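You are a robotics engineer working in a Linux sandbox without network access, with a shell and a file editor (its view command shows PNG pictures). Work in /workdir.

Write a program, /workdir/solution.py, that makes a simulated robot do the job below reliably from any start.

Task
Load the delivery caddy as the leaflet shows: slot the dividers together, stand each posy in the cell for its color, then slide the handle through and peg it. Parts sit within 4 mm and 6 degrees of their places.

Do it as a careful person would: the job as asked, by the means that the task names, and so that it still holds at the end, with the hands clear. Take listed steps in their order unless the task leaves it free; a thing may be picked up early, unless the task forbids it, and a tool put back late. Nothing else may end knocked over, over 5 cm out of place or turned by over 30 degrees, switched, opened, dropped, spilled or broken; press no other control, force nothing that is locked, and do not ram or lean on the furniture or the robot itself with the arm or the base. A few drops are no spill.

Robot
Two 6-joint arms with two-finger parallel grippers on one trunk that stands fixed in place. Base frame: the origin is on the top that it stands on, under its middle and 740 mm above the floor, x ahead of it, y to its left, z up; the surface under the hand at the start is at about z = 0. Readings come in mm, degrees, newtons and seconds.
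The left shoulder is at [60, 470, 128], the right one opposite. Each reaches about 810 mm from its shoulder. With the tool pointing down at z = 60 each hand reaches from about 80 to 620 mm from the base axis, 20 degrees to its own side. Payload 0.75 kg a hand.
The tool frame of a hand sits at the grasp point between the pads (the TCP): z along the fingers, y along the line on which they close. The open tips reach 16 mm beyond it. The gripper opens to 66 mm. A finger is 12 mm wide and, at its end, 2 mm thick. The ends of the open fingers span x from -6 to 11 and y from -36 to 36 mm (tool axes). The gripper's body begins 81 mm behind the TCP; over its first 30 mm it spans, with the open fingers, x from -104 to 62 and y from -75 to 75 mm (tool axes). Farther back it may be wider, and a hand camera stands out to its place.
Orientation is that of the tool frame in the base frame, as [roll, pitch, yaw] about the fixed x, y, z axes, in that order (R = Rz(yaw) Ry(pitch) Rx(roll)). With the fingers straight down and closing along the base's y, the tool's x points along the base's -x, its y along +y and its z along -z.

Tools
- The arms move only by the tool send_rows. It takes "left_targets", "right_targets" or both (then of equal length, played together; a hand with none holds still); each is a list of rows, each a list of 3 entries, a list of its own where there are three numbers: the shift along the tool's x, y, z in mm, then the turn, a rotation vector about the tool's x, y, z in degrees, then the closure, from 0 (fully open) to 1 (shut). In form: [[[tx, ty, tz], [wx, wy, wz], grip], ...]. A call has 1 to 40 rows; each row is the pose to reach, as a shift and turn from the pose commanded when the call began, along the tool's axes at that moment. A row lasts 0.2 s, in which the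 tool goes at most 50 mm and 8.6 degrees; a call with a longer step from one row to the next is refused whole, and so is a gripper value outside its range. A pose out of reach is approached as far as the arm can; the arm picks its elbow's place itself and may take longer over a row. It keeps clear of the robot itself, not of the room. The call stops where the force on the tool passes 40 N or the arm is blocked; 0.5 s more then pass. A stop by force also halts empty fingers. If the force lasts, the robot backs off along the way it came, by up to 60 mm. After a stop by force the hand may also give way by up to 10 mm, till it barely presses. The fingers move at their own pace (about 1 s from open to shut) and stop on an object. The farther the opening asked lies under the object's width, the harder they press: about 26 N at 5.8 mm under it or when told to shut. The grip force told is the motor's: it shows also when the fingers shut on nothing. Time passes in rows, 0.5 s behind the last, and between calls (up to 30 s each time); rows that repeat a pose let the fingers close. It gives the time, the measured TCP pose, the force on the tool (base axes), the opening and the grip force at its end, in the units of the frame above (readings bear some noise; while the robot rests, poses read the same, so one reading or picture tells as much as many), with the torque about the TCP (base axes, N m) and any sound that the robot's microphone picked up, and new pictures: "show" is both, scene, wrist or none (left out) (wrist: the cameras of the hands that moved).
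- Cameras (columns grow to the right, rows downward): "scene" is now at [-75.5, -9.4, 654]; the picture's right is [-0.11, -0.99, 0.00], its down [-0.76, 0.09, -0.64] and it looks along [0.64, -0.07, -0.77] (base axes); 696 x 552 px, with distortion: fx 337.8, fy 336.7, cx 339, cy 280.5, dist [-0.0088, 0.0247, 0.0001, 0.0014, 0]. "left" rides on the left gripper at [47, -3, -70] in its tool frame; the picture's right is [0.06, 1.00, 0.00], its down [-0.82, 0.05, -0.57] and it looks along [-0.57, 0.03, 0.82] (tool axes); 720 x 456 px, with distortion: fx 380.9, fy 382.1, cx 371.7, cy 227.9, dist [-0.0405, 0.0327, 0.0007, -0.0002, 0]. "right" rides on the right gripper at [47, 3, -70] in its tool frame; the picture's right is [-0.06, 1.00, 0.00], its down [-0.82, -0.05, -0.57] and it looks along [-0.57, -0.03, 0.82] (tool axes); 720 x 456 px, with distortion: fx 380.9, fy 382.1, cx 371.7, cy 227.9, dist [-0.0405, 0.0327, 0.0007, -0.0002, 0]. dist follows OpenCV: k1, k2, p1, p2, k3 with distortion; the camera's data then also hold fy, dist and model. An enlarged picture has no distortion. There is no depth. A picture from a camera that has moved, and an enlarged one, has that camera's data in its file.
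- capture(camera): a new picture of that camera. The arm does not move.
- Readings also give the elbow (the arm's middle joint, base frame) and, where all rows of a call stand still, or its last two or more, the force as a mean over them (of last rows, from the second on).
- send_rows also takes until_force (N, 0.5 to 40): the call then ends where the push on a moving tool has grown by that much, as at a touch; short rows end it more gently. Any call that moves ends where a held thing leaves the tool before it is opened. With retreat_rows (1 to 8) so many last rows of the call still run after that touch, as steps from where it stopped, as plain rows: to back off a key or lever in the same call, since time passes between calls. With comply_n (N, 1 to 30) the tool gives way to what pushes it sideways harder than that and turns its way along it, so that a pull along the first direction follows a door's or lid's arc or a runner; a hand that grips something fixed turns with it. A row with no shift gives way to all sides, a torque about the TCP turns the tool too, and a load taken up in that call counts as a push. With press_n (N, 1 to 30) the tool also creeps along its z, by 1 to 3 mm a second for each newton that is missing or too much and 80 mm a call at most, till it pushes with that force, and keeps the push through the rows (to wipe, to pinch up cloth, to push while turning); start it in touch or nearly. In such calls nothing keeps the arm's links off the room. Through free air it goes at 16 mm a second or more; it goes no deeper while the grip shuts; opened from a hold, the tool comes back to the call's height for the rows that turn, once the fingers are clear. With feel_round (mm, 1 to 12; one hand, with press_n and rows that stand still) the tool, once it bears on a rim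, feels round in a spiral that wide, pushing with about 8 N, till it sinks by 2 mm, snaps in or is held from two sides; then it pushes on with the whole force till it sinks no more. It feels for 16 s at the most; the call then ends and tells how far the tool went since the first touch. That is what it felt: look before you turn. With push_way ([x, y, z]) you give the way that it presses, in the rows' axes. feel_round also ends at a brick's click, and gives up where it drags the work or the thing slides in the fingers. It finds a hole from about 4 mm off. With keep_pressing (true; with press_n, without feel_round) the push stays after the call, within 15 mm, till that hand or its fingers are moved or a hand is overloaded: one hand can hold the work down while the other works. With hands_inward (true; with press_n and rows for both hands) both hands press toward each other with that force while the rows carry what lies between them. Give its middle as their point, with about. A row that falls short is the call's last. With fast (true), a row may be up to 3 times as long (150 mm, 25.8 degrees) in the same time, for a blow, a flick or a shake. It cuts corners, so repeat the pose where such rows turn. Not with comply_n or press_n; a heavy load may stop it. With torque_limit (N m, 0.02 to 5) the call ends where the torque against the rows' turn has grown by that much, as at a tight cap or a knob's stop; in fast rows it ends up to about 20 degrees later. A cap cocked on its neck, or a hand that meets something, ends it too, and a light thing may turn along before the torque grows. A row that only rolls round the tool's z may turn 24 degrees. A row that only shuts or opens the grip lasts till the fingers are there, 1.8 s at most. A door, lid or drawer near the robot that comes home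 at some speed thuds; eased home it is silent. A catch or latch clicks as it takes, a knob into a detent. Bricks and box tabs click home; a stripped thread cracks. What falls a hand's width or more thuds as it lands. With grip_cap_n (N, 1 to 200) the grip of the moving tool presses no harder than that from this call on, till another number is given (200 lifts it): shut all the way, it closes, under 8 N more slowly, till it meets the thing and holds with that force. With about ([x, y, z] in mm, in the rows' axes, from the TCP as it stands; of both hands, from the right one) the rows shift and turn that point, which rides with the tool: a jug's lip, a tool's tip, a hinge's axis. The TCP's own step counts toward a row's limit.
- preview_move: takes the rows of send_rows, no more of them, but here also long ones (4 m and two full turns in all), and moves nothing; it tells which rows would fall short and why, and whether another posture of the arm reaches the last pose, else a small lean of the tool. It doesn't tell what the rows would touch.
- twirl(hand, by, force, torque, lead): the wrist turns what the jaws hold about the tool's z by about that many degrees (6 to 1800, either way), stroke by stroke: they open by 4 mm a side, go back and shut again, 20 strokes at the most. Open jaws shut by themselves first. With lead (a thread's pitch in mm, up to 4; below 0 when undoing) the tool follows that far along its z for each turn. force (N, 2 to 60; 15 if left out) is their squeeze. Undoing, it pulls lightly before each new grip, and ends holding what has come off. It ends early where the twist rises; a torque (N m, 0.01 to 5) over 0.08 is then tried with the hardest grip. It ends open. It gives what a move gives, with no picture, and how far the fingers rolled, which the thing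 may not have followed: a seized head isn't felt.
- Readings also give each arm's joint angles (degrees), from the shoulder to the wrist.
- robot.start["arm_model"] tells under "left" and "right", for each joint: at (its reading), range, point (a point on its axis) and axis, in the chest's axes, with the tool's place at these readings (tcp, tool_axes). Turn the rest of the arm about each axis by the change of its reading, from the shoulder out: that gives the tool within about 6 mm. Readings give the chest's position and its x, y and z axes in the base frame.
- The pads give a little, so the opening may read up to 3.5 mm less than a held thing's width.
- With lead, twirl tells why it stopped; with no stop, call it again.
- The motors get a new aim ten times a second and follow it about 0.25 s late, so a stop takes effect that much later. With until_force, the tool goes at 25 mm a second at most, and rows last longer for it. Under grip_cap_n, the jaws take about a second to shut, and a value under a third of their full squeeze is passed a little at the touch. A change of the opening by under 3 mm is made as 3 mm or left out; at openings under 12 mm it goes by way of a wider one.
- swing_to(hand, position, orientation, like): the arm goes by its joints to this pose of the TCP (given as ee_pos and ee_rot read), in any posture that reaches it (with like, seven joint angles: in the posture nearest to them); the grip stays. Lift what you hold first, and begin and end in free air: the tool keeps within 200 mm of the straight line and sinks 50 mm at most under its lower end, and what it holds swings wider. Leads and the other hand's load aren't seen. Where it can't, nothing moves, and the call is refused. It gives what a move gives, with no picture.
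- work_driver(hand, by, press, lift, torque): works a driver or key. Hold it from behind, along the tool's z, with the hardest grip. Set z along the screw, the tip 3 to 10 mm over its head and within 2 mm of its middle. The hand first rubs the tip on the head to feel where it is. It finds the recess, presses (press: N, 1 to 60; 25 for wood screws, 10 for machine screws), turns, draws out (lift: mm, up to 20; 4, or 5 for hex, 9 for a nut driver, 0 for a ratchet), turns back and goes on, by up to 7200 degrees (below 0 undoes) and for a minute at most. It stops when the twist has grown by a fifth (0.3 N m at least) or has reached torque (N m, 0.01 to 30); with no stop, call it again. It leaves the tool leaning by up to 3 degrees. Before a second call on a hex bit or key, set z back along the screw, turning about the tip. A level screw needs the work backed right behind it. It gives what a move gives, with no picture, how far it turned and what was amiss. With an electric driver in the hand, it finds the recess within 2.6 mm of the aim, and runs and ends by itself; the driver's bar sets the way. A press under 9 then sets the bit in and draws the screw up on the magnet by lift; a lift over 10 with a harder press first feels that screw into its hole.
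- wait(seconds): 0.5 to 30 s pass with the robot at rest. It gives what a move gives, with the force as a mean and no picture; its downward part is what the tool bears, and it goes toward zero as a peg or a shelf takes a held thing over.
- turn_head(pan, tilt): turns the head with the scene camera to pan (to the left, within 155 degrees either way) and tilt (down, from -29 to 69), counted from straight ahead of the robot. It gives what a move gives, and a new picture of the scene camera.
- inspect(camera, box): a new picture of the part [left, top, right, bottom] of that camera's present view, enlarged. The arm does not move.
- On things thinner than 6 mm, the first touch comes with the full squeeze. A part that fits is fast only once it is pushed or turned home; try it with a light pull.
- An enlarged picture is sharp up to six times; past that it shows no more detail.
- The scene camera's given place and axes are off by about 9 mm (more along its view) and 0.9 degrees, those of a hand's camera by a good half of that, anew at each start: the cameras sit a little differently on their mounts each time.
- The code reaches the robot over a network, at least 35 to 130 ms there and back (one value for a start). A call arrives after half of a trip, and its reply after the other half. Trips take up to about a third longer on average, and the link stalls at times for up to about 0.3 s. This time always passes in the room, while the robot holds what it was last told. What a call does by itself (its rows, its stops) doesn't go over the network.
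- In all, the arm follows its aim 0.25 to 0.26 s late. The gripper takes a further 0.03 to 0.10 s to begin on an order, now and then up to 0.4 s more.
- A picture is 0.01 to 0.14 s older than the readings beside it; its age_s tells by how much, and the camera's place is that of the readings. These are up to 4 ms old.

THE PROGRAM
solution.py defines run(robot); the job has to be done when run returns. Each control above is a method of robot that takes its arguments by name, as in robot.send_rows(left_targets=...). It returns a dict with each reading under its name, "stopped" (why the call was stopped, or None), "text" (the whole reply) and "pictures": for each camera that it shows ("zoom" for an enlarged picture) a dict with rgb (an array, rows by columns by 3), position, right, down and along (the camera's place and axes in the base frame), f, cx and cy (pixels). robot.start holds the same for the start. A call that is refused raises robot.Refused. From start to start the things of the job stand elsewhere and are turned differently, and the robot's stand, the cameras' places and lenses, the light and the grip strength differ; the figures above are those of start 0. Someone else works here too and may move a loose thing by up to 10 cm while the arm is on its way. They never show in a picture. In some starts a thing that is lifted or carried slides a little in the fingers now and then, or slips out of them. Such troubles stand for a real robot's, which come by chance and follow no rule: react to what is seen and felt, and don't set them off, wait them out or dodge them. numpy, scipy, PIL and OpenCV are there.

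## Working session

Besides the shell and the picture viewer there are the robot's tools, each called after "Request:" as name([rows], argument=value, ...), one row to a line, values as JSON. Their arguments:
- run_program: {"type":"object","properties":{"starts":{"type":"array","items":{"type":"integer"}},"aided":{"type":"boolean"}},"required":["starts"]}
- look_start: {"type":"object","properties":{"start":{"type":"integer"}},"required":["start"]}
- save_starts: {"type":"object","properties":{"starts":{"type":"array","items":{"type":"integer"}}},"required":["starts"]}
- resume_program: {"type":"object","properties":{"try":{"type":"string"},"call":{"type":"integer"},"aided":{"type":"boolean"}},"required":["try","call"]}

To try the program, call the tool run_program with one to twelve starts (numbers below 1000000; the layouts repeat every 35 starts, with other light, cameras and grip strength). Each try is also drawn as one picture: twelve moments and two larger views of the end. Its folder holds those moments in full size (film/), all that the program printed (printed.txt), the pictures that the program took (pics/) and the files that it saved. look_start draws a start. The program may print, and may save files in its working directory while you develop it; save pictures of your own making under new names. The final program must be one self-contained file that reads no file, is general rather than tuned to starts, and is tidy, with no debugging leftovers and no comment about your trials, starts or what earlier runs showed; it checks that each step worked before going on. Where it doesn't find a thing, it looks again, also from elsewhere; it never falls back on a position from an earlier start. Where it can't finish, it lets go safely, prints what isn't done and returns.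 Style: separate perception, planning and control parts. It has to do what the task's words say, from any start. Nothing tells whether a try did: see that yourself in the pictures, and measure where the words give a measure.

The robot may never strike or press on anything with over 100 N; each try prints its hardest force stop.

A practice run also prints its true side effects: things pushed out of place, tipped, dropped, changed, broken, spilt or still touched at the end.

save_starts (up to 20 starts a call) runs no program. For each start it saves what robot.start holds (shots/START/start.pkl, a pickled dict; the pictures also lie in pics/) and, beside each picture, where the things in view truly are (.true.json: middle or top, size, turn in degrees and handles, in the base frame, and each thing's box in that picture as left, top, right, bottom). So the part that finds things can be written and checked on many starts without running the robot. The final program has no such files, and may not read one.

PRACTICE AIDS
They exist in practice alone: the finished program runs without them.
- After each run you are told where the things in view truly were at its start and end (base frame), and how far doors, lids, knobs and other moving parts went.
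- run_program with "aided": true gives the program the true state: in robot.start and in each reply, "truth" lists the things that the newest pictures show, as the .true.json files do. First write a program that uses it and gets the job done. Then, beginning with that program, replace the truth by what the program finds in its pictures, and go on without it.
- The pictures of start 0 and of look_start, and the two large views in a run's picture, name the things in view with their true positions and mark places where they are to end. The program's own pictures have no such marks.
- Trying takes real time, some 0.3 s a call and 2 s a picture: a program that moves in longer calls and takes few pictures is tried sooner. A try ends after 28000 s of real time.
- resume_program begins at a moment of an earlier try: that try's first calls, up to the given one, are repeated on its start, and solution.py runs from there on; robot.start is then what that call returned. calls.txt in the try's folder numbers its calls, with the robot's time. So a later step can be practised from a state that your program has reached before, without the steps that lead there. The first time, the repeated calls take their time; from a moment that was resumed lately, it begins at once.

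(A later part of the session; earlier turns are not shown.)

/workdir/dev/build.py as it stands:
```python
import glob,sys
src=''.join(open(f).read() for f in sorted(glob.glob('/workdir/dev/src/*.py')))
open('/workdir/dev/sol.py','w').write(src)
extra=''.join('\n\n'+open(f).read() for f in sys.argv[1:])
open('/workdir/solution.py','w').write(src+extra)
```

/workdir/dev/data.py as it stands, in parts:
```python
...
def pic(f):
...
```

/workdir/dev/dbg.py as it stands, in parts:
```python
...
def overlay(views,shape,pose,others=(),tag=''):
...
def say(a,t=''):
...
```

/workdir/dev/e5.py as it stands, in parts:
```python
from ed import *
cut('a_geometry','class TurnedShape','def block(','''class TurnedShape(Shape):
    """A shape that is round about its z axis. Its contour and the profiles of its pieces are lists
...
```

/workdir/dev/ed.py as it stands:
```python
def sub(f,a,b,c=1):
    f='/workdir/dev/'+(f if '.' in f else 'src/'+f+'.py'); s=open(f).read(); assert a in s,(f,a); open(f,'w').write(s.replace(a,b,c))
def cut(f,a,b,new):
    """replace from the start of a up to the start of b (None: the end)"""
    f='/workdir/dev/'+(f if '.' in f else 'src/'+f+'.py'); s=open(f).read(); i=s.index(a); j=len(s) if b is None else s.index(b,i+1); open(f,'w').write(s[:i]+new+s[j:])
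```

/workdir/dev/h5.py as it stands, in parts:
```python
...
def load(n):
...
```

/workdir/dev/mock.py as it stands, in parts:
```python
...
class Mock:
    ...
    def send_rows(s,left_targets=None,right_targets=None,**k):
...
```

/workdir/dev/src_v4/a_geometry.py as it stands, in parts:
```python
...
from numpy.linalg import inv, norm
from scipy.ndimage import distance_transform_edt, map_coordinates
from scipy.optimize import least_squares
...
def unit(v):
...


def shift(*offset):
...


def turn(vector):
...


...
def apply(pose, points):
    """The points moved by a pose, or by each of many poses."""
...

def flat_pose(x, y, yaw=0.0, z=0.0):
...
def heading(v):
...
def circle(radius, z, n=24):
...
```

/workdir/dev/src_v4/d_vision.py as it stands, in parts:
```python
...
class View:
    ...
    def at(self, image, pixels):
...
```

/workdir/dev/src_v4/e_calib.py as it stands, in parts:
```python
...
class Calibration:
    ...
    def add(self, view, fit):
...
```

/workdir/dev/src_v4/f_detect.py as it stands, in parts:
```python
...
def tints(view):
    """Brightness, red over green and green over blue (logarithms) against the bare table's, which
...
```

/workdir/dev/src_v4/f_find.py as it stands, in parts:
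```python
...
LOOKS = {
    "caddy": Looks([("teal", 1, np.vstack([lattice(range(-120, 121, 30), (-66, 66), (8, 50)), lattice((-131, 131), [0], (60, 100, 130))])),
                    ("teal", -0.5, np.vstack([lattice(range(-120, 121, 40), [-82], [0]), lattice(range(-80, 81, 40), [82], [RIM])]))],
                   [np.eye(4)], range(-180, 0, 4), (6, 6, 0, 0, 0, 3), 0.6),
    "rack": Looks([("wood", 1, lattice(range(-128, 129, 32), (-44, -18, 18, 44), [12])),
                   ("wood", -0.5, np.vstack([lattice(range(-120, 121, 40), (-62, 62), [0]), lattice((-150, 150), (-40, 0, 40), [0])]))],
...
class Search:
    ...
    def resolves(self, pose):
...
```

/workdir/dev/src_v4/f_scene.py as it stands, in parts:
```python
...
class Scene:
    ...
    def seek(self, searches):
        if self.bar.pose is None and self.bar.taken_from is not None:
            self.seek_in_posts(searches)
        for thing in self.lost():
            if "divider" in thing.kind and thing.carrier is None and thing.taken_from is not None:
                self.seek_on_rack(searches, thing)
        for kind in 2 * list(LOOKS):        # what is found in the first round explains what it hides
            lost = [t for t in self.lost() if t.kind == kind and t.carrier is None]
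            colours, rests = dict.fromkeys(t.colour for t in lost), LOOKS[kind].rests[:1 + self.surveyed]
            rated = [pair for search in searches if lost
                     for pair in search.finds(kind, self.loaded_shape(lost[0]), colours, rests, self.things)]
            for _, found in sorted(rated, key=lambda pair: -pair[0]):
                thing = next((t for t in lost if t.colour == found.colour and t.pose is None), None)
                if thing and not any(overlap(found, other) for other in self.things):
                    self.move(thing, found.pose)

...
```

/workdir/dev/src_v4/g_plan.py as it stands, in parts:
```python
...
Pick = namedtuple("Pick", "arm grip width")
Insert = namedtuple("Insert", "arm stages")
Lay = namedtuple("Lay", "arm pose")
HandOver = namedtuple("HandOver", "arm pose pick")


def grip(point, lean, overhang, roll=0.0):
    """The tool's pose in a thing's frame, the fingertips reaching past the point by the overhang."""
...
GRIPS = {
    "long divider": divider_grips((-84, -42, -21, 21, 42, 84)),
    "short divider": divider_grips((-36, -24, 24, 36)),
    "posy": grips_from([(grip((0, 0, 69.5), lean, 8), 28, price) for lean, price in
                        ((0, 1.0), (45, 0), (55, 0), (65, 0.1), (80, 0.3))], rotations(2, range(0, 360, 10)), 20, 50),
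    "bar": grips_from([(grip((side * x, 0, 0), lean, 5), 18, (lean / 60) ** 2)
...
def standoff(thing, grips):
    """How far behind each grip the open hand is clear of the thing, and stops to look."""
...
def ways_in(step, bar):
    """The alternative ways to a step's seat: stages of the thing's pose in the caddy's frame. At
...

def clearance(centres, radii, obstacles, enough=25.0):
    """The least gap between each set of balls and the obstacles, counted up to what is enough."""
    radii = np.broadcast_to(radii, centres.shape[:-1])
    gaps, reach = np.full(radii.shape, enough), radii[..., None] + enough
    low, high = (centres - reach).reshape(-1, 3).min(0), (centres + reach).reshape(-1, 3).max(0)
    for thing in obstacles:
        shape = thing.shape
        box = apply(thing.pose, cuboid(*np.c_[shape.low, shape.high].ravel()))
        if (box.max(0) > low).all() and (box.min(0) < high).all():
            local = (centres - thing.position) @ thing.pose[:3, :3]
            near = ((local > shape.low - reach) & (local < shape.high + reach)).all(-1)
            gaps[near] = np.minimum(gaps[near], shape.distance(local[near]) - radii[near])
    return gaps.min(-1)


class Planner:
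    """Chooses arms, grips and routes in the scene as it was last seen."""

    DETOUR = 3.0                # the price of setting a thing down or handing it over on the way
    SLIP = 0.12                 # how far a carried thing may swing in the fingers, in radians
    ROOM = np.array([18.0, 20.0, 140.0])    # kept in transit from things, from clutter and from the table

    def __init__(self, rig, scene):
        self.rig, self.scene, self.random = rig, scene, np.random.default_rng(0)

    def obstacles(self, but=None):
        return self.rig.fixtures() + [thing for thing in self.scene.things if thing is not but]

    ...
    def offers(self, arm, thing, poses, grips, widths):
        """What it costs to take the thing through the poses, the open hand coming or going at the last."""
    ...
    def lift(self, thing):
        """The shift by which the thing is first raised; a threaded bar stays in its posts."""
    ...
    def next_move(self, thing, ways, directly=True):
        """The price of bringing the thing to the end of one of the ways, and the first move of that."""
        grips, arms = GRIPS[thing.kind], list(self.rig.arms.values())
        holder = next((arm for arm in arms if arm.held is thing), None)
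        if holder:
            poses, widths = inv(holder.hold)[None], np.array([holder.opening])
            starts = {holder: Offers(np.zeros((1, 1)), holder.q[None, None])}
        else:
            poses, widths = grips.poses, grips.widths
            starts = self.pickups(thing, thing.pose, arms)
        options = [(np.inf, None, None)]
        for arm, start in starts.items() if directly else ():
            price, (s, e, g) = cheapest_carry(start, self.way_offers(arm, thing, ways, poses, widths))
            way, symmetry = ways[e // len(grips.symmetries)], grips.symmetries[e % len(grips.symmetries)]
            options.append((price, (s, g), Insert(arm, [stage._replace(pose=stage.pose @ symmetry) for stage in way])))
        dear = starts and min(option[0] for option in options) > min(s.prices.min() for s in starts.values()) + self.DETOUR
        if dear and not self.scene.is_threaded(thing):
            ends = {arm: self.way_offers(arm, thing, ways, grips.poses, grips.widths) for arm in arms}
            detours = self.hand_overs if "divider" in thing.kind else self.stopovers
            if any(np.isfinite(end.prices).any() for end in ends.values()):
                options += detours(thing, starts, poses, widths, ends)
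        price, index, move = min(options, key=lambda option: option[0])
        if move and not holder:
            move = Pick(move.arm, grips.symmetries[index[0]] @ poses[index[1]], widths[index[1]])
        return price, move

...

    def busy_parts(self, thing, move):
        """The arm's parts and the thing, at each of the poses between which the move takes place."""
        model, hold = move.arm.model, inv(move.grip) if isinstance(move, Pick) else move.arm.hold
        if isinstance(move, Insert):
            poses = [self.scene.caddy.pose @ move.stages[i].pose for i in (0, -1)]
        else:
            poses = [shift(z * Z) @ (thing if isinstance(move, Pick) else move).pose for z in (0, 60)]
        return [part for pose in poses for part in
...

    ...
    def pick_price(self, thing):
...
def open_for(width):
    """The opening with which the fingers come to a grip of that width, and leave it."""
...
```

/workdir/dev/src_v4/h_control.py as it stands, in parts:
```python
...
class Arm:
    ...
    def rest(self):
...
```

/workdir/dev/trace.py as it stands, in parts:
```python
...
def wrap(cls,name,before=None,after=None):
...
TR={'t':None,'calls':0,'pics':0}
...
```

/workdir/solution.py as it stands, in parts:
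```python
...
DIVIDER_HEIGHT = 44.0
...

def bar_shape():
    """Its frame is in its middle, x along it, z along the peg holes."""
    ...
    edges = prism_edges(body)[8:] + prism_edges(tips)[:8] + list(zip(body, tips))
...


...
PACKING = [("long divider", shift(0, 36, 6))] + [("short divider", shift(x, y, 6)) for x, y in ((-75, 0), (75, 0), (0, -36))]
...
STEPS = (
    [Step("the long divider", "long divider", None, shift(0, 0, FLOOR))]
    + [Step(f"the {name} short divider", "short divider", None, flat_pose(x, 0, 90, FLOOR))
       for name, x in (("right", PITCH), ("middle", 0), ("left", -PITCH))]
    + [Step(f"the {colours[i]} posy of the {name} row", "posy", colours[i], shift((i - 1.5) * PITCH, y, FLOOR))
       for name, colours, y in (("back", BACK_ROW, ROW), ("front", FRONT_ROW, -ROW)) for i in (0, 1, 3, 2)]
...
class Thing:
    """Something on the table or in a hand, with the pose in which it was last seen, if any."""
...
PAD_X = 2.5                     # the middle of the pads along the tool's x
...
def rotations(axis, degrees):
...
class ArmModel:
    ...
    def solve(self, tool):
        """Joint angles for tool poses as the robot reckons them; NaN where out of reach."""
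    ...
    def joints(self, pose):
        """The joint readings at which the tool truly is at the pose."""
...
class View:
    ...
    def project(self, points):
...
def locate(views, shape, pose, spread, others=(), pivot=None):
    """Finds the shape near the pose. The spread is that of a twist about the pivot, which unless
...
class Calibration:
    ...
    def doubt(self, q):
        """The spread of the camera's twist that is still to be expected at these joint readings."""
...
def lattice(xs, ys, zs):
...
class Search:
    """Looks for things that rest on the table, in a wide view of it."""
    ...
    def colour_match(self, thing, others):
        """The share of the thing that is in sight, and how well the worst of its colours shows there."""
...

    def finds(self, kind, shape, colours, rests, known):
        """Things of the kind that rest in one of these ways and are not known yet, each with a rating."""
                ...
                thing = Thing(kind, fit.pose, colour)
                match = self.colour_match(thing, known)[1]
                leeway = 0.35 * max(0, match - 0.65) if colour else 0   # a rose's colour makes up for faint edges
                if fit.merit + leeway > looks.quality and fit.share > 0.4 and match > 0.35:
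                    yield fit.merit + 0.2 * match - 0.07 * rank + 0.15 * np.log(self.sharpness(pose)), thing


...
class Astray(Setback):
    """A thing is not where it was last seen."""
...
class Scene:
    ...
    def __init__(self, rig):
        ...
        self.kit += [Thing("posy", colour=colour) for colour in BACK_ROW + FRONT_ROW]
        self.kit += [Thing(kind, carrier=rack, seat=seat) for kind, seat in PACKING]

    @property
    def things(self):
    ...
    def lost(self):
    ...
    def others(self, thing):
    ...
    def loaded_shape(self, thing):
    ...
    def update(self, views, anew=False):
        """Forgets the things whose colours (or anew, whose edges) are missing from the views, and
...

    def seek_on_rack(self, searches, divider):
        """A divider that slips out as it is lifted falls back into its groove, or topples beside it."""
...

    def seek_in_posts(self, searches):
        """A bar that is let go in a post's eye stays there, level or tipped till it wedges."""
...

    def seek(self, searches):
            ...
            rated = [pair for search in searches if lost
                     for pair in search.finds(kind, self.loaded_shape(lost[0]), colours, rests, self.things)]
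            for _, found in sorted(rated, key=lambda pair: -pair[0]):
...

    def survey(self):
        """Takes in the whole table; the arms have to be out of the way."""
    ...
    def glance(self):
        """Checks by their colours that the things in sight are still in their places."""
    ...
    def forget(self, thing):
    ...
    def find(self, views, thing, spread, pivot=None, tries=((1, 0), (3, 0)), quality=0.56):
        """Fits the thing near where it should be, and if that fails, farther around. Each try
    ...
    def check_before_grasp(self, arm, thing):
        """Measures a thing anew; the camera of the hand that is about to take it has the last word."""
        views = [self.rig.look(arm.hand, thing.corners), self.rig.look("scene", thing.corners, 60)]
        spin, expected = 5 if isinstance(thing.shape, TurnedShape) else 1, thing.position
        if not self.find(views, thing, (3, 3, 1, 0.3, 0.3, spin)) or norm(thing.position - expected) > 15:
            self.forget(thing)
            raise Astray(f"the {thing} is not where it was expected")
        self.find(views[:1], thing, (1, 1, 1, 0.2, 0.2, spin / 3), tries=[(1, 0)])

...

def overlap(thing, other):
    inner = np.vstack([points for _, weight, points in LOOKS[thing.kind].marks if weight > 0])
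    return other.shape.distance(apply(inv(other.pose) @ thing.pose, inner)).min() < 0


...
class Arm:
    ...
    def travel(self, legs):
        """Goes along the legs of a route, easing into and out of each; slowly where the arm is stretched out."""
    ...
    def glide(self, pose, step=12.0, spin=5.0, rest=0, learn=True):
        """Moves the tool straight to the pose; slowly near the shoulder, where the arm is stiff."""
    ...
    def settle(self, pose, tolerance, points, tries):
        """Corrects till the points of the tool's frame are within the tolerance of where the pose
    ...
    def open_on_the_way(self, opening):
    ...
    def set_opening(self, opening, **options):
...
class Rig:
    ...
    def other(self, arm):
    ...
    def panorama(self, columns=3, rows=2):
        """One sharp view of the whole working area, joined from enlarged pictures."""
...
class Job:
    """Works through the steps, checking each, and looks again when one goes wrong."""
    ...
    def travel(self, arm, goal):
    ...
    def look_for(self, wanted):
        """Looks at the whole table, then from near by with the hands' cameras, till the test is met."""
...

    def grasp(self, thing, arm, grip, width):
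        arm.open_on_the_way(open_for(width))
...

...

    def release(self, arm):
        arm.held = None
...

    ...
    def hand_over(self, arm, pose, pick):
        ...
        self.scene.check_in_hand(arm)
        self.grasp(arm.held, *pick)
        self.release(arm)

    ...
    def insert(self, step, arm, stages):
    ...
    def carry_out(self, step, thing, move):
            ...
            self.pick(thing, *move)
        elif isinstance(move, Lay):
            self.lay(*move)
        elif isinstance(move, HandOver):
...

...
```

```bash
cd /workdir/dev && cat > _e.py <<'E'
from ed import *
# clearance moves to the geometry part
s=open('/workdir/dev/src/g_plan.py').read(); i=s.index('def clearance('); j=s.index('class Planner:'); body=s[i:j]
sub('g_plan',body,'')
open('/workdir/dev/src/a_geometry.py','a').write('\n\n'+body.rstrip('\n')+'\n')

cut('f_scene','    def seek_on_rack(','    def seek_in_posts(','''    def fallen_poses(self, divider):
        """How a divider may lie or lean on what stands round the place that it was taken from:
        for each distance to the side, the angles at which it sinks lowest."""
        place = flat_pose(*divider.taken_from[:2, 3], heading(divider.taken_from[:, 0]))
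        sides, rolls, across = np.arange(-110, 111), np.arange(-90, 90, 3), np.arange(-20, 21)
        points = lattice(np.linspace(-0.9, 0.9, 7) * divider.shape.high[0], sides, range(2, 82, 2))
        solid = clearance(apply(place, points)[:, None], 2.0, self.things, 1.0) < 0.1
        skyline = (solid * points[:, 2]).reshape(7, len(sides), -1).max((0, 2), initial=2)
        sections = apply(rotations(0, rolls), np.outer(across, Z))
        for y in range(-84, 85, 6):
            heights = (np.interp(y + sections[..., 1], sides, skyline) - sections[..., 2]).max(1)
            for i in np.flatnonzero(heights == minimum_filter1d(heights, 9, mode="wrap")):
                for roll in (rolls[i], rolls[i] + 180):
                    yield place @ shift(0, y, heights[i]) @ turn(roll * X) @ shift(-DIVIDER_HEIGHT / 2 * Z)

    def seek_on_rack(self, searches, divider):
        """A divider that slips out as it is lifted falls back into its groove, or topples beside it."""
        rated = [(0.82, None)]
        for search, pose in itertools.product(searches, self.fallen_poses(divider)):
            share, match = search.colour_match(Thing(divider.kind, pose), self.things)
            if share > 0.4 and match > 0.25:
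                fit = locate([search.view], divider.shape, pose, (6, 3, 1.5, 4, 1.5, 2.5), self.things, footing(pose)[0])
                found = Thing(divider.kind, fit.pose)
                if not any(overlap(found, other) for other in self.things if other.kind != "rack"):
                    rated.append((fit.merit + 0.3 * search.colour_match(found, self.things)[1] - self.doubt(found), fit.pose))
        self.move(divider, max(rated, key=lambda pair: pair[0])[1])

''')
sub('f_scene','''        self.kit += [Thing(kind, carrier=rack, seat=seat) for kind, seat in PACKING]
''','''        self.kit += [Thing(kind, carrier=rack, seat=seat) for kind, seat in PACKING]
        self.mistaken = []      # things as they were thought to lie, where a closer look did not show them
''')
sub('f_scene','''    def fallen_poses(''','''    def doubt(self, found):
        """What is taken off a find's rating for the times that it has proved wrong."""
        return 0.08 * sum(wrong.kind == found.kind and overlap(found, wrong, 8) for wrong in self.mistaken)

    def fallen_poses(''')
sub('f_scene','search.finds(kind, self.loaded_shape(lost[0]), colours, rests, self.things)]','search.finds(kind, self.loaded_shape(lost[0]), colours, rests, self.things, self.doubt)]')
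sub('f_scene','''        spin, expected = 5 if isinstance(thing.shape, TurnedShape) else 1, thing.position
        if not self.find(views, thing, (3, 3, 1, 0.3, 0.3, spin)) or norm(thing.position - expected) > 15:
            self.forget(thing)
''','''        spin, expected = 5 if isinstance(thing.shape, TurnedShape) else 1, Thing(thing.kind, thing.pose)
        if not self.find(views, thing, (3, 3, 1, 0.3, 0.3, spin)) or norm(thing.position - expected.position) > 15:
            self.mistaken.append(expected)
            self.forget(thing)
''')
sub('f_scene','def overlap(thing, other):','def overlap(thing, other, margin=0):')
sub('f_scene','inner)).min() < 0','inner)).min() < margin')
sub('f_find','def finds(self, kind, shape, colours, rests, known):','def finds(self, kind, shape, colours, rests, known, doubt):')
sub('f_find','''                match = self.colour_match(thing, known)[1]
''','''                merit, match = fit.merit - doubt(thing), self.colour_match(thing, known)[1]
''')
sub('f_find','if fit.merit + leeway >','if merit + leeway >')
sub('f_find','yield fit.merit + 0.2 * match','yield merit + 0.2 * match')
sub('a_geometry','import distance_transform_edt, map_coordinates','import distance_transform_edt, map_coordinates, minimum_filter1d')
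sub('b_kit','''def bar_shape():''','''def footing(pose):
    """For a divider's pose: the level frame on its lower edge with y the way it leans, and the angle of that lean."""
    foot, head = sorted(apply(pose, [0 * Z, DIVIDER_HEIGHT * Z]), key=lambda point: point[2])
    along = pose[:3, 0] * np.copysign(1, np.cross(pose[:3, 0], head - foot)[2])
    return shift(foot) @ turn(heading(along) * Z), np.degrees(np.arccos(unit(head - foot)[2]))


def bar_shape():''')

sub('g_plan','''Insert = namedtuple(''','''Scoop = namedtuple("Scoop", "arm grip sweep upright")
Drag = namedtuple("Drag", "arm grip way")
Insert = namedtuple(''')
sub('g_plan','''    SLIP = 0.12 ''','''    CRAMPED = 9.0               # the price of a grip from which on a fallen divider is first freed
    SLIP = 0.12 ''')
sub('g_plan','''        if holder:
            poses, widths = inv(holder.hold)[None]''','''        if not holder and "divider" in thing.kind and footing(thing.pose)[1] > 12 and self.pick_price(thing) > self.CRAMPED:
            rescues = self.scoops if footing(thing.pose)[1] < 62 else self.drags
            price, move = min([(np.inf, None), *rescues(thing)], key=lambda option: option[0])
            if move:
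                return price + self.CRAMPED, move
        if holder:
            poses, widths = inv(holder.hold)[None]''')
sub('g_plan','''    def busy_parts(''','''    def scoops(self, divider):
        """Options of standing a leaning divider up, with one finger behind its upper edge."""
        foot, lean = footing(divider.pose)
        angles = np.radians(np.linspace(lean, 10, 7))
        arc = DIVIDER_HEIGHT * np.c_[0 * angles, np.sin(angles), np.cos(angles) - 1] + (0, 1 - open_for(SCOOP_WIDTH) / 2, 8)
        sweep = np.array([foot @ shift(offset) for offset in [arc[0] + 4 * Y, *arc[arc[:, 1] > 0], 0 * Y]])
        places = np.arange(-0.75, 0.75, 0.015) * divider.shape.high[0]
        grips = np.array([grip((x, 0, 34), swing, 8) for x in places for swing in (-15, 0, 15)])
        symmetries, own = GRIPS[divider.kind].symmetries, inv(divider.pose)
        for arm in self.rig.arms.values():
            prices = self.offers(arm, divider, [self.lift(divider) @ foot, *sweep[::-1]], grips, SCOOP_WIDTH).prices
            prices += np.abs(grips[:, 0, 3]) / 100
            s, g = np.unravel_index(prices.argmin(), prices.shape)
            tools = own @ sweep @ symmetries[s] @ grips[g]
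            yield prices[s, g], Scoop(arm, tools[0], tools[1:], own @ foot @ turn(lean * X) @ inv(own @ foot))

    def drags(self, divider):
        """Options of drawing a lying divider away from its neighbours, with the fingertips on its face."""
        foot, middle = footing(divider.pose)[0], apply(divider.pose, DIVIDER_HEIGHT / 2 * Z)
        face = shift(middle + 2 * Z - foot[:3, 3]) @ foot
        grips = np.array([turn(yaw * Z) @ grip((0, 0, 0), lean, 0) for yaw in (0, 90) for lean in (0, 20, 40)])
        symmetries = GRIPS[divider.kind].symmetries
        for arm, way in itertools.product(self.rig.arms.values(), circle(30, 0, 8) @ foot[:3, :3].T):
            prices = self.offers(arm, divider, [shift(f * way) @ face for f in (1, 0.5, 0)], grips, 4).prices
            room = self.room(divider, np.array([shift(f * way) @ divider.pose for f in np.arange(0.1, 3, 0.1)]))
            s, g = np.unravel_index(prices.argmin(), prices.shape)
            yield (prices[s, g] + 10 * np.exp(-room / 20).mean(),
                   Drag(arm, inv(divider.pose) @ face @ symmetries[s] @ grips[g], way))

    def busy_parts(''')
sub('g_plan','inv(move.grip) if isinstance(move, Pick) else move.arm.hold','move.arm.hold if move.arm.held else inv(move.grip)')
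sub('g_plan','(thing if isinstance(move, Pick) else move).pose','(move if move.arm.held else thing).pose')
sub('g_plan','''HandOver = namedtuple("HandOver", "arm pose pick")
''','''HandOver = namedtuple("HandOver", "arm pose pick")
SCOOP_WIDTH = 16                # the room between the fingers for a leaning divider's upper edge
''')

cut('i_job','    def grasp(','    def release(','''    def approach(self, thing, arm, grip, width):
        """Brings the open hand up to a grip, measuring the thing anew on the way."""
        arm.open_on_the_way(open_for(width))
        arm.standoff = standoff(thing, grip)
        self.travel(arm, arm.model.joints(thing.pose @ grip @ shift(-arm.standoff * Z)))
        self.scene.check_before_grasp(arm, thing)
        self.scene.glance()
        arm.glide(thing.pose @ grip @ shift((22 - arm.standoff) * Z))

    def grasp(self, thing, arm, grip, width):
        try:
            arm.settle(thing.pose @ grip, 1.2, [(PAD_X, 0, 9)], tries=5)
            arm.set_opening(0, grip_cap_n=GRIPS[thing.kind].force)
            if not max(1.2, width - 4.5) < arm.opening < width + 6:
                self.scene.forget(thing)
                raise Astray(f"the fingers missed the {thing}")
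        except Setback:
            self.release(arm)
            raise
        hold = inv(arm.pose) @ thing.pose
        arm.held, arm.hold = thing, shift(-apply(hold @ grip, (PAD_X, 0, 9))[1] * Y) @ hold

    def pick(self, thing, arm, grip, width):
        self.approach(thing, arm, grip, width)
        self.grasp(thing, arm, grip, width)
        thing.taken_from, thing.carrier = thing.pose, None
        arm.glide(self.planner.lift(thing) @ arm.pose)

    def scoop(self, divider, arm, grip, sweep, upright):
        """Stands a leaning divider up on its lower edge and picks it up."""
        self.approach(divider, arm, grip, SCOOP_WIDTH)
        arm.settle(shift(18 * Z) @ divider.pose @ grip, 1.0, [(PAD_X, 0, 9)], tries=5)
        for tool in [grip, *sweep[:-1]]:
            arm.glide(divider.pose @ tool, step=5, learn=False)
        divider.pose = divider.pose @ upright
        self.grasp(divider, arm, inv(upright) @ sweep[-1], 4)
        arm.glide(self.planner.lift(divider) @ arm.pose)

    def drag(self, divider, arm, grip, way):
        """Presses the fingertips lightly on a lying divider, draws it along, and looks where it has got to."""
        self.approach(divider, arm, grip, 4)
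        arm.settle(shift(6 * Z) @ divider.pose @ grip, 1.2, [(PAD_X, 0, 9)], tries=5)
        pressing = shift(-4 * Z) @ divider.pose @ grip
        self.scene.forget(divider)
        for tool in (pressing, shift(way) @ pressing):
            arm.glide(tool, step=4, learn=False)
        self.release(arm)
        self.look_for(lambda: divider.pose is not None)

''')
sub('i_job','''        self.grasp(arm.held, *pick)
''','''        self.approach(arm.held, *pick)
        self.grasp(arm.held, *pick)
''')
sub('i_job','''        elif isinstance(move, Lay):
''','''        elif isinstance(move, Scoop):
            self.scoop(thing, *move)
        elif isinstance(move, Drag):
            self.drag(thing, *move)
        elif isinstance(move, Lay):
''')
E
python3 _e.py && python3 build.py dbg.py && cat > w1.py <<'E'
from data import *
import solution as S
P='/workdir/runs/042_start2049/pics/'
class R:
    Refused=RuntimeError
    start=pickle.load(open(f'/workdir/shots/{2049%35}/start.pkl','rb')); queue=[]
    def inspect(**k): return dict(pictures=dict(zoom=pic(P+f'{R.queue.pop(0):03d}_zoom.png')))
R.start['pictures']['scene']=pic(P+'006_scene.png')
job=Job(R); sc=job.scene
for a in job.arms:
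    r=job.rig.readings; C=a.model.parked; r[a.hand+'_ee_pos']=C[:3,3]; r[a.hand+'_ee_rot']=Rotation.from_matrix(C[:3,:3]).as_euler('xyz',degrees=True); r[a.hand+'_joint angles']=np.insert(a.model.solve(C),2,0)
R.queue=list(range(7,14)); sc.survey()
d=next(t for t in sc.kit if t.kind=='long divider'); d.taken_from,d.carrier,d.pose=d.pose,None,None
R.queue=list(range(164,170)); v=job.rig.panorama(); sc.forget(sc.caddy)
_l=S.locate; L=[]
def loc(views,shape,pose,*a):
    f=_l(views,shape,pose,*a)
    if shape is d.shape: L.append((f,pose))
    return f
S.locate=loc
t0=time.time(); sc.update([v]); print(time.time()-t0,len(L)); se=Search(v)
rows=[]
for f,p in L:
    rel=inv(d.taken_from)@f.pose; m=se.colour_match(Thing(d.kind,f.pose),sc.others(d))
    rows.append((f.merit+.3*m[1],f.merit,m[1],f.share,f.count,*apply(rel,22*Z),heading(rel[1:3,1])))
print(np.array(sorted(rows,reverse=True)[:12]))
overlay([v],d.shape,d.pose,sc.others(d),'x'); im=cv2.imread('o001_x.jpg'); c=v.project(d.position).astype(int); cv2.imwrite('a.png',cv2.resize(im[c[1]-170:c[1]+170,c[0]-170:c[0]+170],None,fx=2.5,fy=2.5))
print(job.planner.pick_price(d)); t0=time.time(); pr,m=job.planner.next_move(d,ways_in(STEPS[0],None)); print(pr,type(m),m.arm.hand,time.time()-t0)
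print(apply(inv(d.taken_from)@d.pose@np.array([m.grip,*m.sweep]),[(PAD_X,0,16)])[:,0]); print(inv(d.taken_from)@d.pose@m.upright)
E
python3 w1.py; rm -f o001_x.jpg
```

```text
6.691380262374878 44
[[   0.9     0.72    0.6     0.49  199.     -1.33  -17.03   17.5    70.77]
 [   0.9     0.87    0.08    0.59  289.    -10.4   -20.21   23.34  132.15]
 [   0.89    0.71    0.62    0.72  270.      3.75  -40.2    30.51 -165.67]
 [   0.89    0.68    0.71    0.64  243.      3.11  -34.     27.66   33.99]
 [   0.89    0.74    0.5     0.56  225.      3.02  -30.35   28.26 -147.27]
 [   0.87    0.82    0.14    0.53  243.     -7.79  -16.94   18.82  109.79]
 [   0.84    0.77    0.24    0.35  156.      4.42   -8.76   11.26   91.59]
 [   0.82    0.66    0.52    1.    365.     -3.19  -10.22   29.74 -145.35]
 [   0.81    0.65    0.55    0.74  256.      3.24  -40.14   30.44   14.35]
 [   0.81    0.69    0.4     0.86  312.     -0.81  -43.61   32.15 -171.  ]
 [   0.81    0.78    0.08    0.35  158.      1.38   -7.93   10.08   91.74]
 [   0.8     0.69    0.37    0.31  122.      3.59   -4.73    8.58  -96.67]]
18.675857071828542
15.316326077596802 <class 'solution.Drag'> left 0.09211325645446777Traceback (most recent call last):
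  File "/workdir/dev/w1.py", line 29, in <module>
    print(apply(inv(d.taken_from)@d.pose@np.array([m.grip,*m.sweep]),[(PAD_X,0,16)])[:,0]); print(inv(d.taken_from)@d.pose@m.upright)
                                                           ^^^^^^^
AttributeError: 'Drag' object has no attribute 'sweep'
```

View /workdir/dev/a.png

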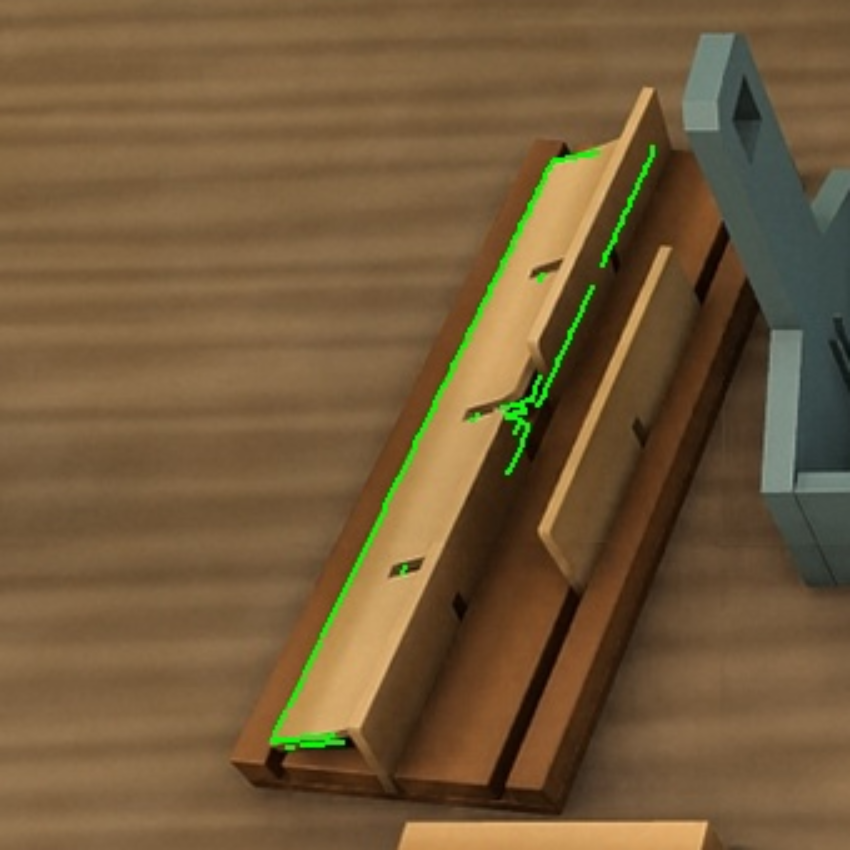

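```bash
cd /workdir/dev && python3 - <<'E'
s=open('w1.py').read(); s=s[:s.index('rows=[]')]+'''
d.pose=None
def show(p): rel=inv(d.taken_from)@p; return np.r_[apply(rel,22*Z),heading(rel[1:3,1])].round(1)
for p in sc.fallen_poses(d):
    if abs(show(p)[3])<=90 and -45<show(p)[1]<60: print(show(p),np.round(se.colour_match(Thing(d.kind,p),sc.things),2),[(show(f.pose),round(f.merit,2)) for f,q in L if np.allclose(p,q)])
p=d.taken_from@shift(-3,-16.5,22)@turn(52*X)@shift(-22*Z); f=_l([v],d.shape,p,(6, 3, 1.5, 4, 1.5, 2.5), sc.things, footing(p)[0])
print('true',show(f.pose),f.merit,f.share,f.count,se.colour_match(Thing(d.kind,f.pose),sc.things))
t,l=tints(v); px=v.project(apply(f.pose,LOOKS[d.kind].marks[0][2])); print(v.at(t,px).T, v.at(l,px).mean(0))
'''
open('w2.py','w').write(s)
E
python3 w2.py
```

```text
6.4800636768341064 44
[ -0.  -42.   31.8  -9. ] [1.   0.39] [(array([  1.7, -48.5,  31.5,  -4.2]), np.float64(0.66))]
[ -0. -36.  46. -90.] [1.   0.59] [(array([-15.7, -39.4,  43.2, -94.2]), np.float64(0.57))]
[ -0. -36.  46.  90.] [1.   0.59] [(array([-12.3, -32.7,  43.3,  97.8]), np.float64(0.58))]
[ -0.  -30.   31.8   9. ] [0.42 0.39] [(array([  3.2, -40.1,  30.4,  14.3]), np.float64(0.65))]
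[ -0. -24.  31. -18.] [0.71 0.35] [(array([-11.2, -27.9,  29.6, -19.4]), np.float64(0.49))]
[ -0.  -24.   29.8  27. ] [0.5  0.56] [(array([  3.1, -34. ,  27.7,  34. ]), np.float64(0.68))]
[ -0.  -18.   27.5 -39. ] [0.71 0.29] [(array([ -5.6, -20.7,  24.2, -45.8]), np.float64(0.67))]
[ -0.  -18.   26.9  42. ] [1.   0.55] [(array([ -0.9, -10.3,  29.8,  34.6]), np.float64(0.6))]
[ -0.  -12.   18.9 -72. ] [0.71 0.26] [(array([ -7.1, -17.2,  19. , -69.6]), np.float64(0.66))]
[ -0.  -12.   24.3  39. ] [1.   0.62] [(array([-2.2, -7.5, 25.8, 34.7]), np.float64(0.51))]
[ -0.  -12.   17.2  75. ] [0.71 0.64] [(array([ -1.3, -17. ,  17.5,  70.8]), np.float64(0.72))]
[ -0.  -6.  12. -90.] [0.71 0.32] [(array([ -0.2,  -7.6,  10.9, -92.1]), np.float64(0.58))]
[-0. -6. 12. 90.] [0.71 0.32] [(array([ 4.4, -8.8, 11.3, 91.6]), np.float64(0.77))]
[-0.  -6.  25.3 18. ] [1.   0.45] [(array([-14.6,  -9.8,  23.5,  26.2]), np.float64(0.49))]
[ -0.   0.  12. -90.] [0.71 0.4 ] [(array([  3.6,  -4.7,   8.6, -96.7]), np.float64(0.69))]
[-0.  0. 12. 90.] [0.71 0.4 ] [(array([ 1.4, -7.9, 10.1, 91.7]), np.float64(0.78))]
[-0.  0. 22. -0.] [0.67 0.05] []
[ -0.   6.  12. -90.] [1.  0.2] []
[-0.  6. 12. 90.] [1.  0.2] []
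[ -0.    6.   25.3 -18. ] [1.   0.36] [(array([-7.2, -9.8, 24.8, -4.6]), np.float64(0.44))]
[ -0.  12.  12. -90.] [1.   0.22] []
[-0. 12. 12. 90.] [1.   0.22] []
[ -0.   12.   24.3 -39. ] [1.   0.24] []
[-0.  18.   8.6 51. ] [1.  0.2] []
[ -0.   24.   14.6 -21. ] [0.67 0.1 ] []
[-0. 24.  6. 60.] [1.   0.03] []
[ -0.   30.   10.8 -42. ] [0.67 0.09] []
[-0.  30.   4.6 66. ] [1.   0.32] [(array([-2.9, 33.1,  6.2, 62.6]), np.float64(0.44))]
[  0.  36.  -4. -90.] [0.67 0.1 ] []
[ 0. 36. -4. 90.] [0.67 0.1 ] []
[  0.  42.  -4. -90.] [1.   0.33] [(array([  5.1,  45.8,  -3.2, -90.1]), np.float64(0.49))]
[ 0. 42. -4. 90.] [1.   0.33] [(array([ 4.3, 44.8, -0.4, 82.8]), np.float64(0.43))]
[  0.  48.  -4. -90.] [1.   0.07] []
[ 0. 48. -4. 90.] [1.   0.07] []
[  0.   54.   -4.1 -90. ] [1.   0.08] []
[ 0.  54.  -4.1 90. ] [1.   0.08] []
true [ -3.1 -15.1  19.4  61.7] 0.8944233748197211 0.3612662942271881 183 (np.float64(0.7083333333333334), np.float64(0.5840717199136994))
[[ 0.27  0.41  0.44  0.25  0.41  0.41  0.21  0.37  0.35  0.26  0.39  0.33  0.33  0.43  0.38  0.41  0.45  0.49  0.44  0.44  0.48  0.49  0.45  0.48]
 [ 0.03 -0.01 -0.    0.03 -0.01 -0.    0.03 -0.01  0.    0.02 -0.01  0.    0.02 -0.    0.01  0.   -0.01 -0.02 -0.01 -0.01 -0.01 -0.01 -0.01 -0.  ]
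 [ 0.16  0.08  0.06  0.16  0.06  0.07  0.17  0.07  0.09  0.14  0.06  0.1   0.12  0.07  0.1   0.09  0.07  0.05  0.08  0.08  0.05  0.06  0.09  0.07]] [-0.04  0.01  0.03]
```

```bash
cd /workdir/dev && cat > _e.py <<'E'
from ed import *
cut('f_scene','    def fallen_poses(','    def seek_in_posts(','''    def fallen_poses(self, divider):
        """How a divider may lie or lean on what stands round the place that it was taken from:
        for each distance to the side, the angles at which it sinks lowest."""
        place = flat_pose(*divider.taken_from[:2, 3], heading(divider.taken_from[:, 0]))
        sides, rolls = np.arange(-100, 101), np.arange(-90, 90, 3)
        points = lattice(np.linspace(-0.9, 0.9, 7) * divider.shape.high[0], sides, range(2, 82, 2))
        solid = clearance(apply(place, points)[:, None], 2.0, self.things, 1.0) < 0.1
        skyline = (solid * points[:, 2]).reshape(7, len(sides), -1).max((0, 2), initial=2)
        _, across, up = apply(rotations(0, rolls), np.outer(range(-20, 21), Z)).T
        heights = (np.interp(sides[::2, None, None] + across, sides, skyline) - up).max(1)
        lowest, kept = np.argwhere(heights == minimum_filter1d(heights, 9, mode="wrap")), []
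        for z, y, roll in sorted((heights[i, j], sides[2 * i], rolls[j]) for i, j in lowest):
            if all(abs(y - other_y) > 6 or abs(roll - other_roll) > 15 for other_y, other_roll in kept):
                kept.append((y, roll))
                yield from place @ shift(0, y, z) @ rotations(0, [roll, roll + 180]) @ shift(-DIVIDER_HEIGHT / 2 * Z)

    def fallen_finds(self, searches, divider):
        """A divider that slips out as it is lifted falls back into its groove, or topples beside it."""
        for search, pose in itertools.product(searches, self.fallen_poses(divider)):
            share, match = search.colour_match(Thing(divider.kind, pose), self.things)
            if search.resolves(pose) and share > 0.4 and match > 0.2:
                fit = locate([search.view], divider.shape, pose, (6, 3, 1.2, 3, 1.5, 2.5), self.things, footing(pose)[0])
                found = Thing(divider.kind, fit.pose)
                merit, match = fit.merit - self.doubt(found), search.colour_match(found, self.things)[1]
                if merit + 0.3 * match > 0.92 and fit.share > 0.3:
                    yield merit + 0.2 * match, found

''')
cut('f_scene','''        for thing in self.lost():
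            if "divider" in''','''        for kind in 2 * list''','')
sub('f_scene','''            for _, found in sorted(rated''','''            rated += [pair for t in lost if "divider" in kind and t.taken_from is not None for pair in self.fallen_finds(searches, t)]
            for _, found in sorted(rated''')
E
python3 _e.py && python3 build.py dbg.py && python3 w1.py; rm -f o001_x.jpg
cat > inj5.py <<'E'
_I={'done':set()}
_pick5=Job.pick
def pick5(self,thing,arm,*a):
    _pick5(self,thing,arm,*a); n=len(self.placed)
    if 'rng' not in _I: _I['rng']=np.random.default_rng(int(abs(self.rig.robot.start['pictures']['scene']['rgb'].sum()))+SALT)
    r=_I['rng']
    if 'divider' in thing.kind and n not in _I['done'] and n<DROPS:
        _I['done'].add(n); off=(r.uniform(-7,8),r.uniform(-30,0),r.uniform(-5,5))
        arm.glide(thing.pose@shift(0,*off[:2])@turn(off[2]*X)@inv(arm.hold)); print('!! INJECT drop',thing,np.round(off,1))
        for c in (0.75,1): self.rig.robot.send_rows(**{arm.hand+'_targets':[[[0,0,0 if c<1 else -12],[0,0,0],c]]*2})
        arm.command=arm.command@shift(-12*Z); arm.rest()
Job.pick=pick5
_ns5=Job.next_step
def ns5(self):
    if len(self.placed)<DROPS+1: _ns5(self)
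Job.next_step=ns5
def _tr5(s,r,b,searches):
    rack=s.kit[1]
    if TR['u']>1 and rack.pose is not None:
        for t in s.kit[-4:]:
            if t.carrier is None and t.pose is not None: rel=inv(rack.pose)@t.pose; print('   FALLEN',t,apply(rel,22*Z).round(0),'yaw',round(heading(rel[:,0])),'lean',round(footing(t.pose)[1]))
        print('   true',[(apply(inv(rack.pose),t['centre']).round(0).tolist(),round(t['yaw']-heading(rack.pose[:,0]))) for t in TR['t'] or [] if 'divider' in t['name']])
    pickle.dump(dict(views=list(range(TR['u']-len(searches)+1,TR['u']+1)),before=b,after=[t.pose for t in s.kit],taken=[t.taken_from for t in s.kit],carrier=[t.carrier and s.kit.index(t.carrier) for t in s.kit],seat=[t.seat for t in s.kit],truth=TR['t']),open(f"seek{TR['u']}.pkl",'wb'))
wrap(Scene,'seek',lambda s,*a,**k:[t.pose for t in s.kit],_tr5)
def _g5(s,r,b,*a,**k):
    if _I.get('v'): say(s,'     glide')
wrap(Arm,'glide',after=_g5)
for _m in ('scoop','drag'): wrap(Job,_m,lambda *a:_I.update(v=1),lambda *a:_I.update(v=0))
SALT,DROPS=0,2
E
python3 build.py dbg.py trace.py inj5.py
```

```text
10.038172721862793 94
[[   0.98    0.81    0.54    0.43  192.     -6.52  -14.51   21.55   56.85]
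 [   0.91    0.71    0.67    0.79  296.      3.01  -41.09   32.16 -165.24]
 [   0.91    0.72    0.61    1.    386.    -16.59  -30.06   44.08   56.82]
 [   0.9     0.77    0.44    1.    424.    -22.95  -26.39   45.67   69.17]
 [   0.9     0.65    0.82    0.71  244.      5.67  -38.7    30.32 -162.55]
 [   0.88    0.66    0.73    0.85  295.     -3.73    9.59    8.67 -134.09]
 [   0.88    0.79    0.31    0.35  156.      4.04   -8.5    11.28   90.44]
 [   0.87    0.69    0.58    1.    371.    -17.42  -34.65   47.87 -118.11]
 [   0.86    0.69    0.57    0.62  230.     -5.    -38.75   42.76 -145.03]
 [   0.85    0.69    0.52    0.62  234.      0.97  -31.74   27.01   38.1 ]
 [   0.85    0.77    0.26    0.37  161.      3.43   -9.13   12.05   90.66]
 [   0.84    0.6     0.79    0.93  300.     -4.93    9.61    8.6    45.89]]
21.52776834793932
11.755755205768917 <class 'solution.Scoop'> left 0.2679257392883301
[[ -0.83 -23.48  23.57]
 [ -0.8  -19.48  23.57]
 [ -0.78 -15.87  28.36]
 [ -0.75 -11.64  32.61]
 [ -0.72  -6.87  36.24]
 [ -0.68  -1.65  39.2 ]
 [ -0.63   3.88  35.52]]
[[ 1.   -0.   -0.01 -6.25]
 [ 0.    1.    0.    3.91]
 [ 0.01 -0.    1.    9.52]
 [ 0.    0.    0.    1.  ]]
```

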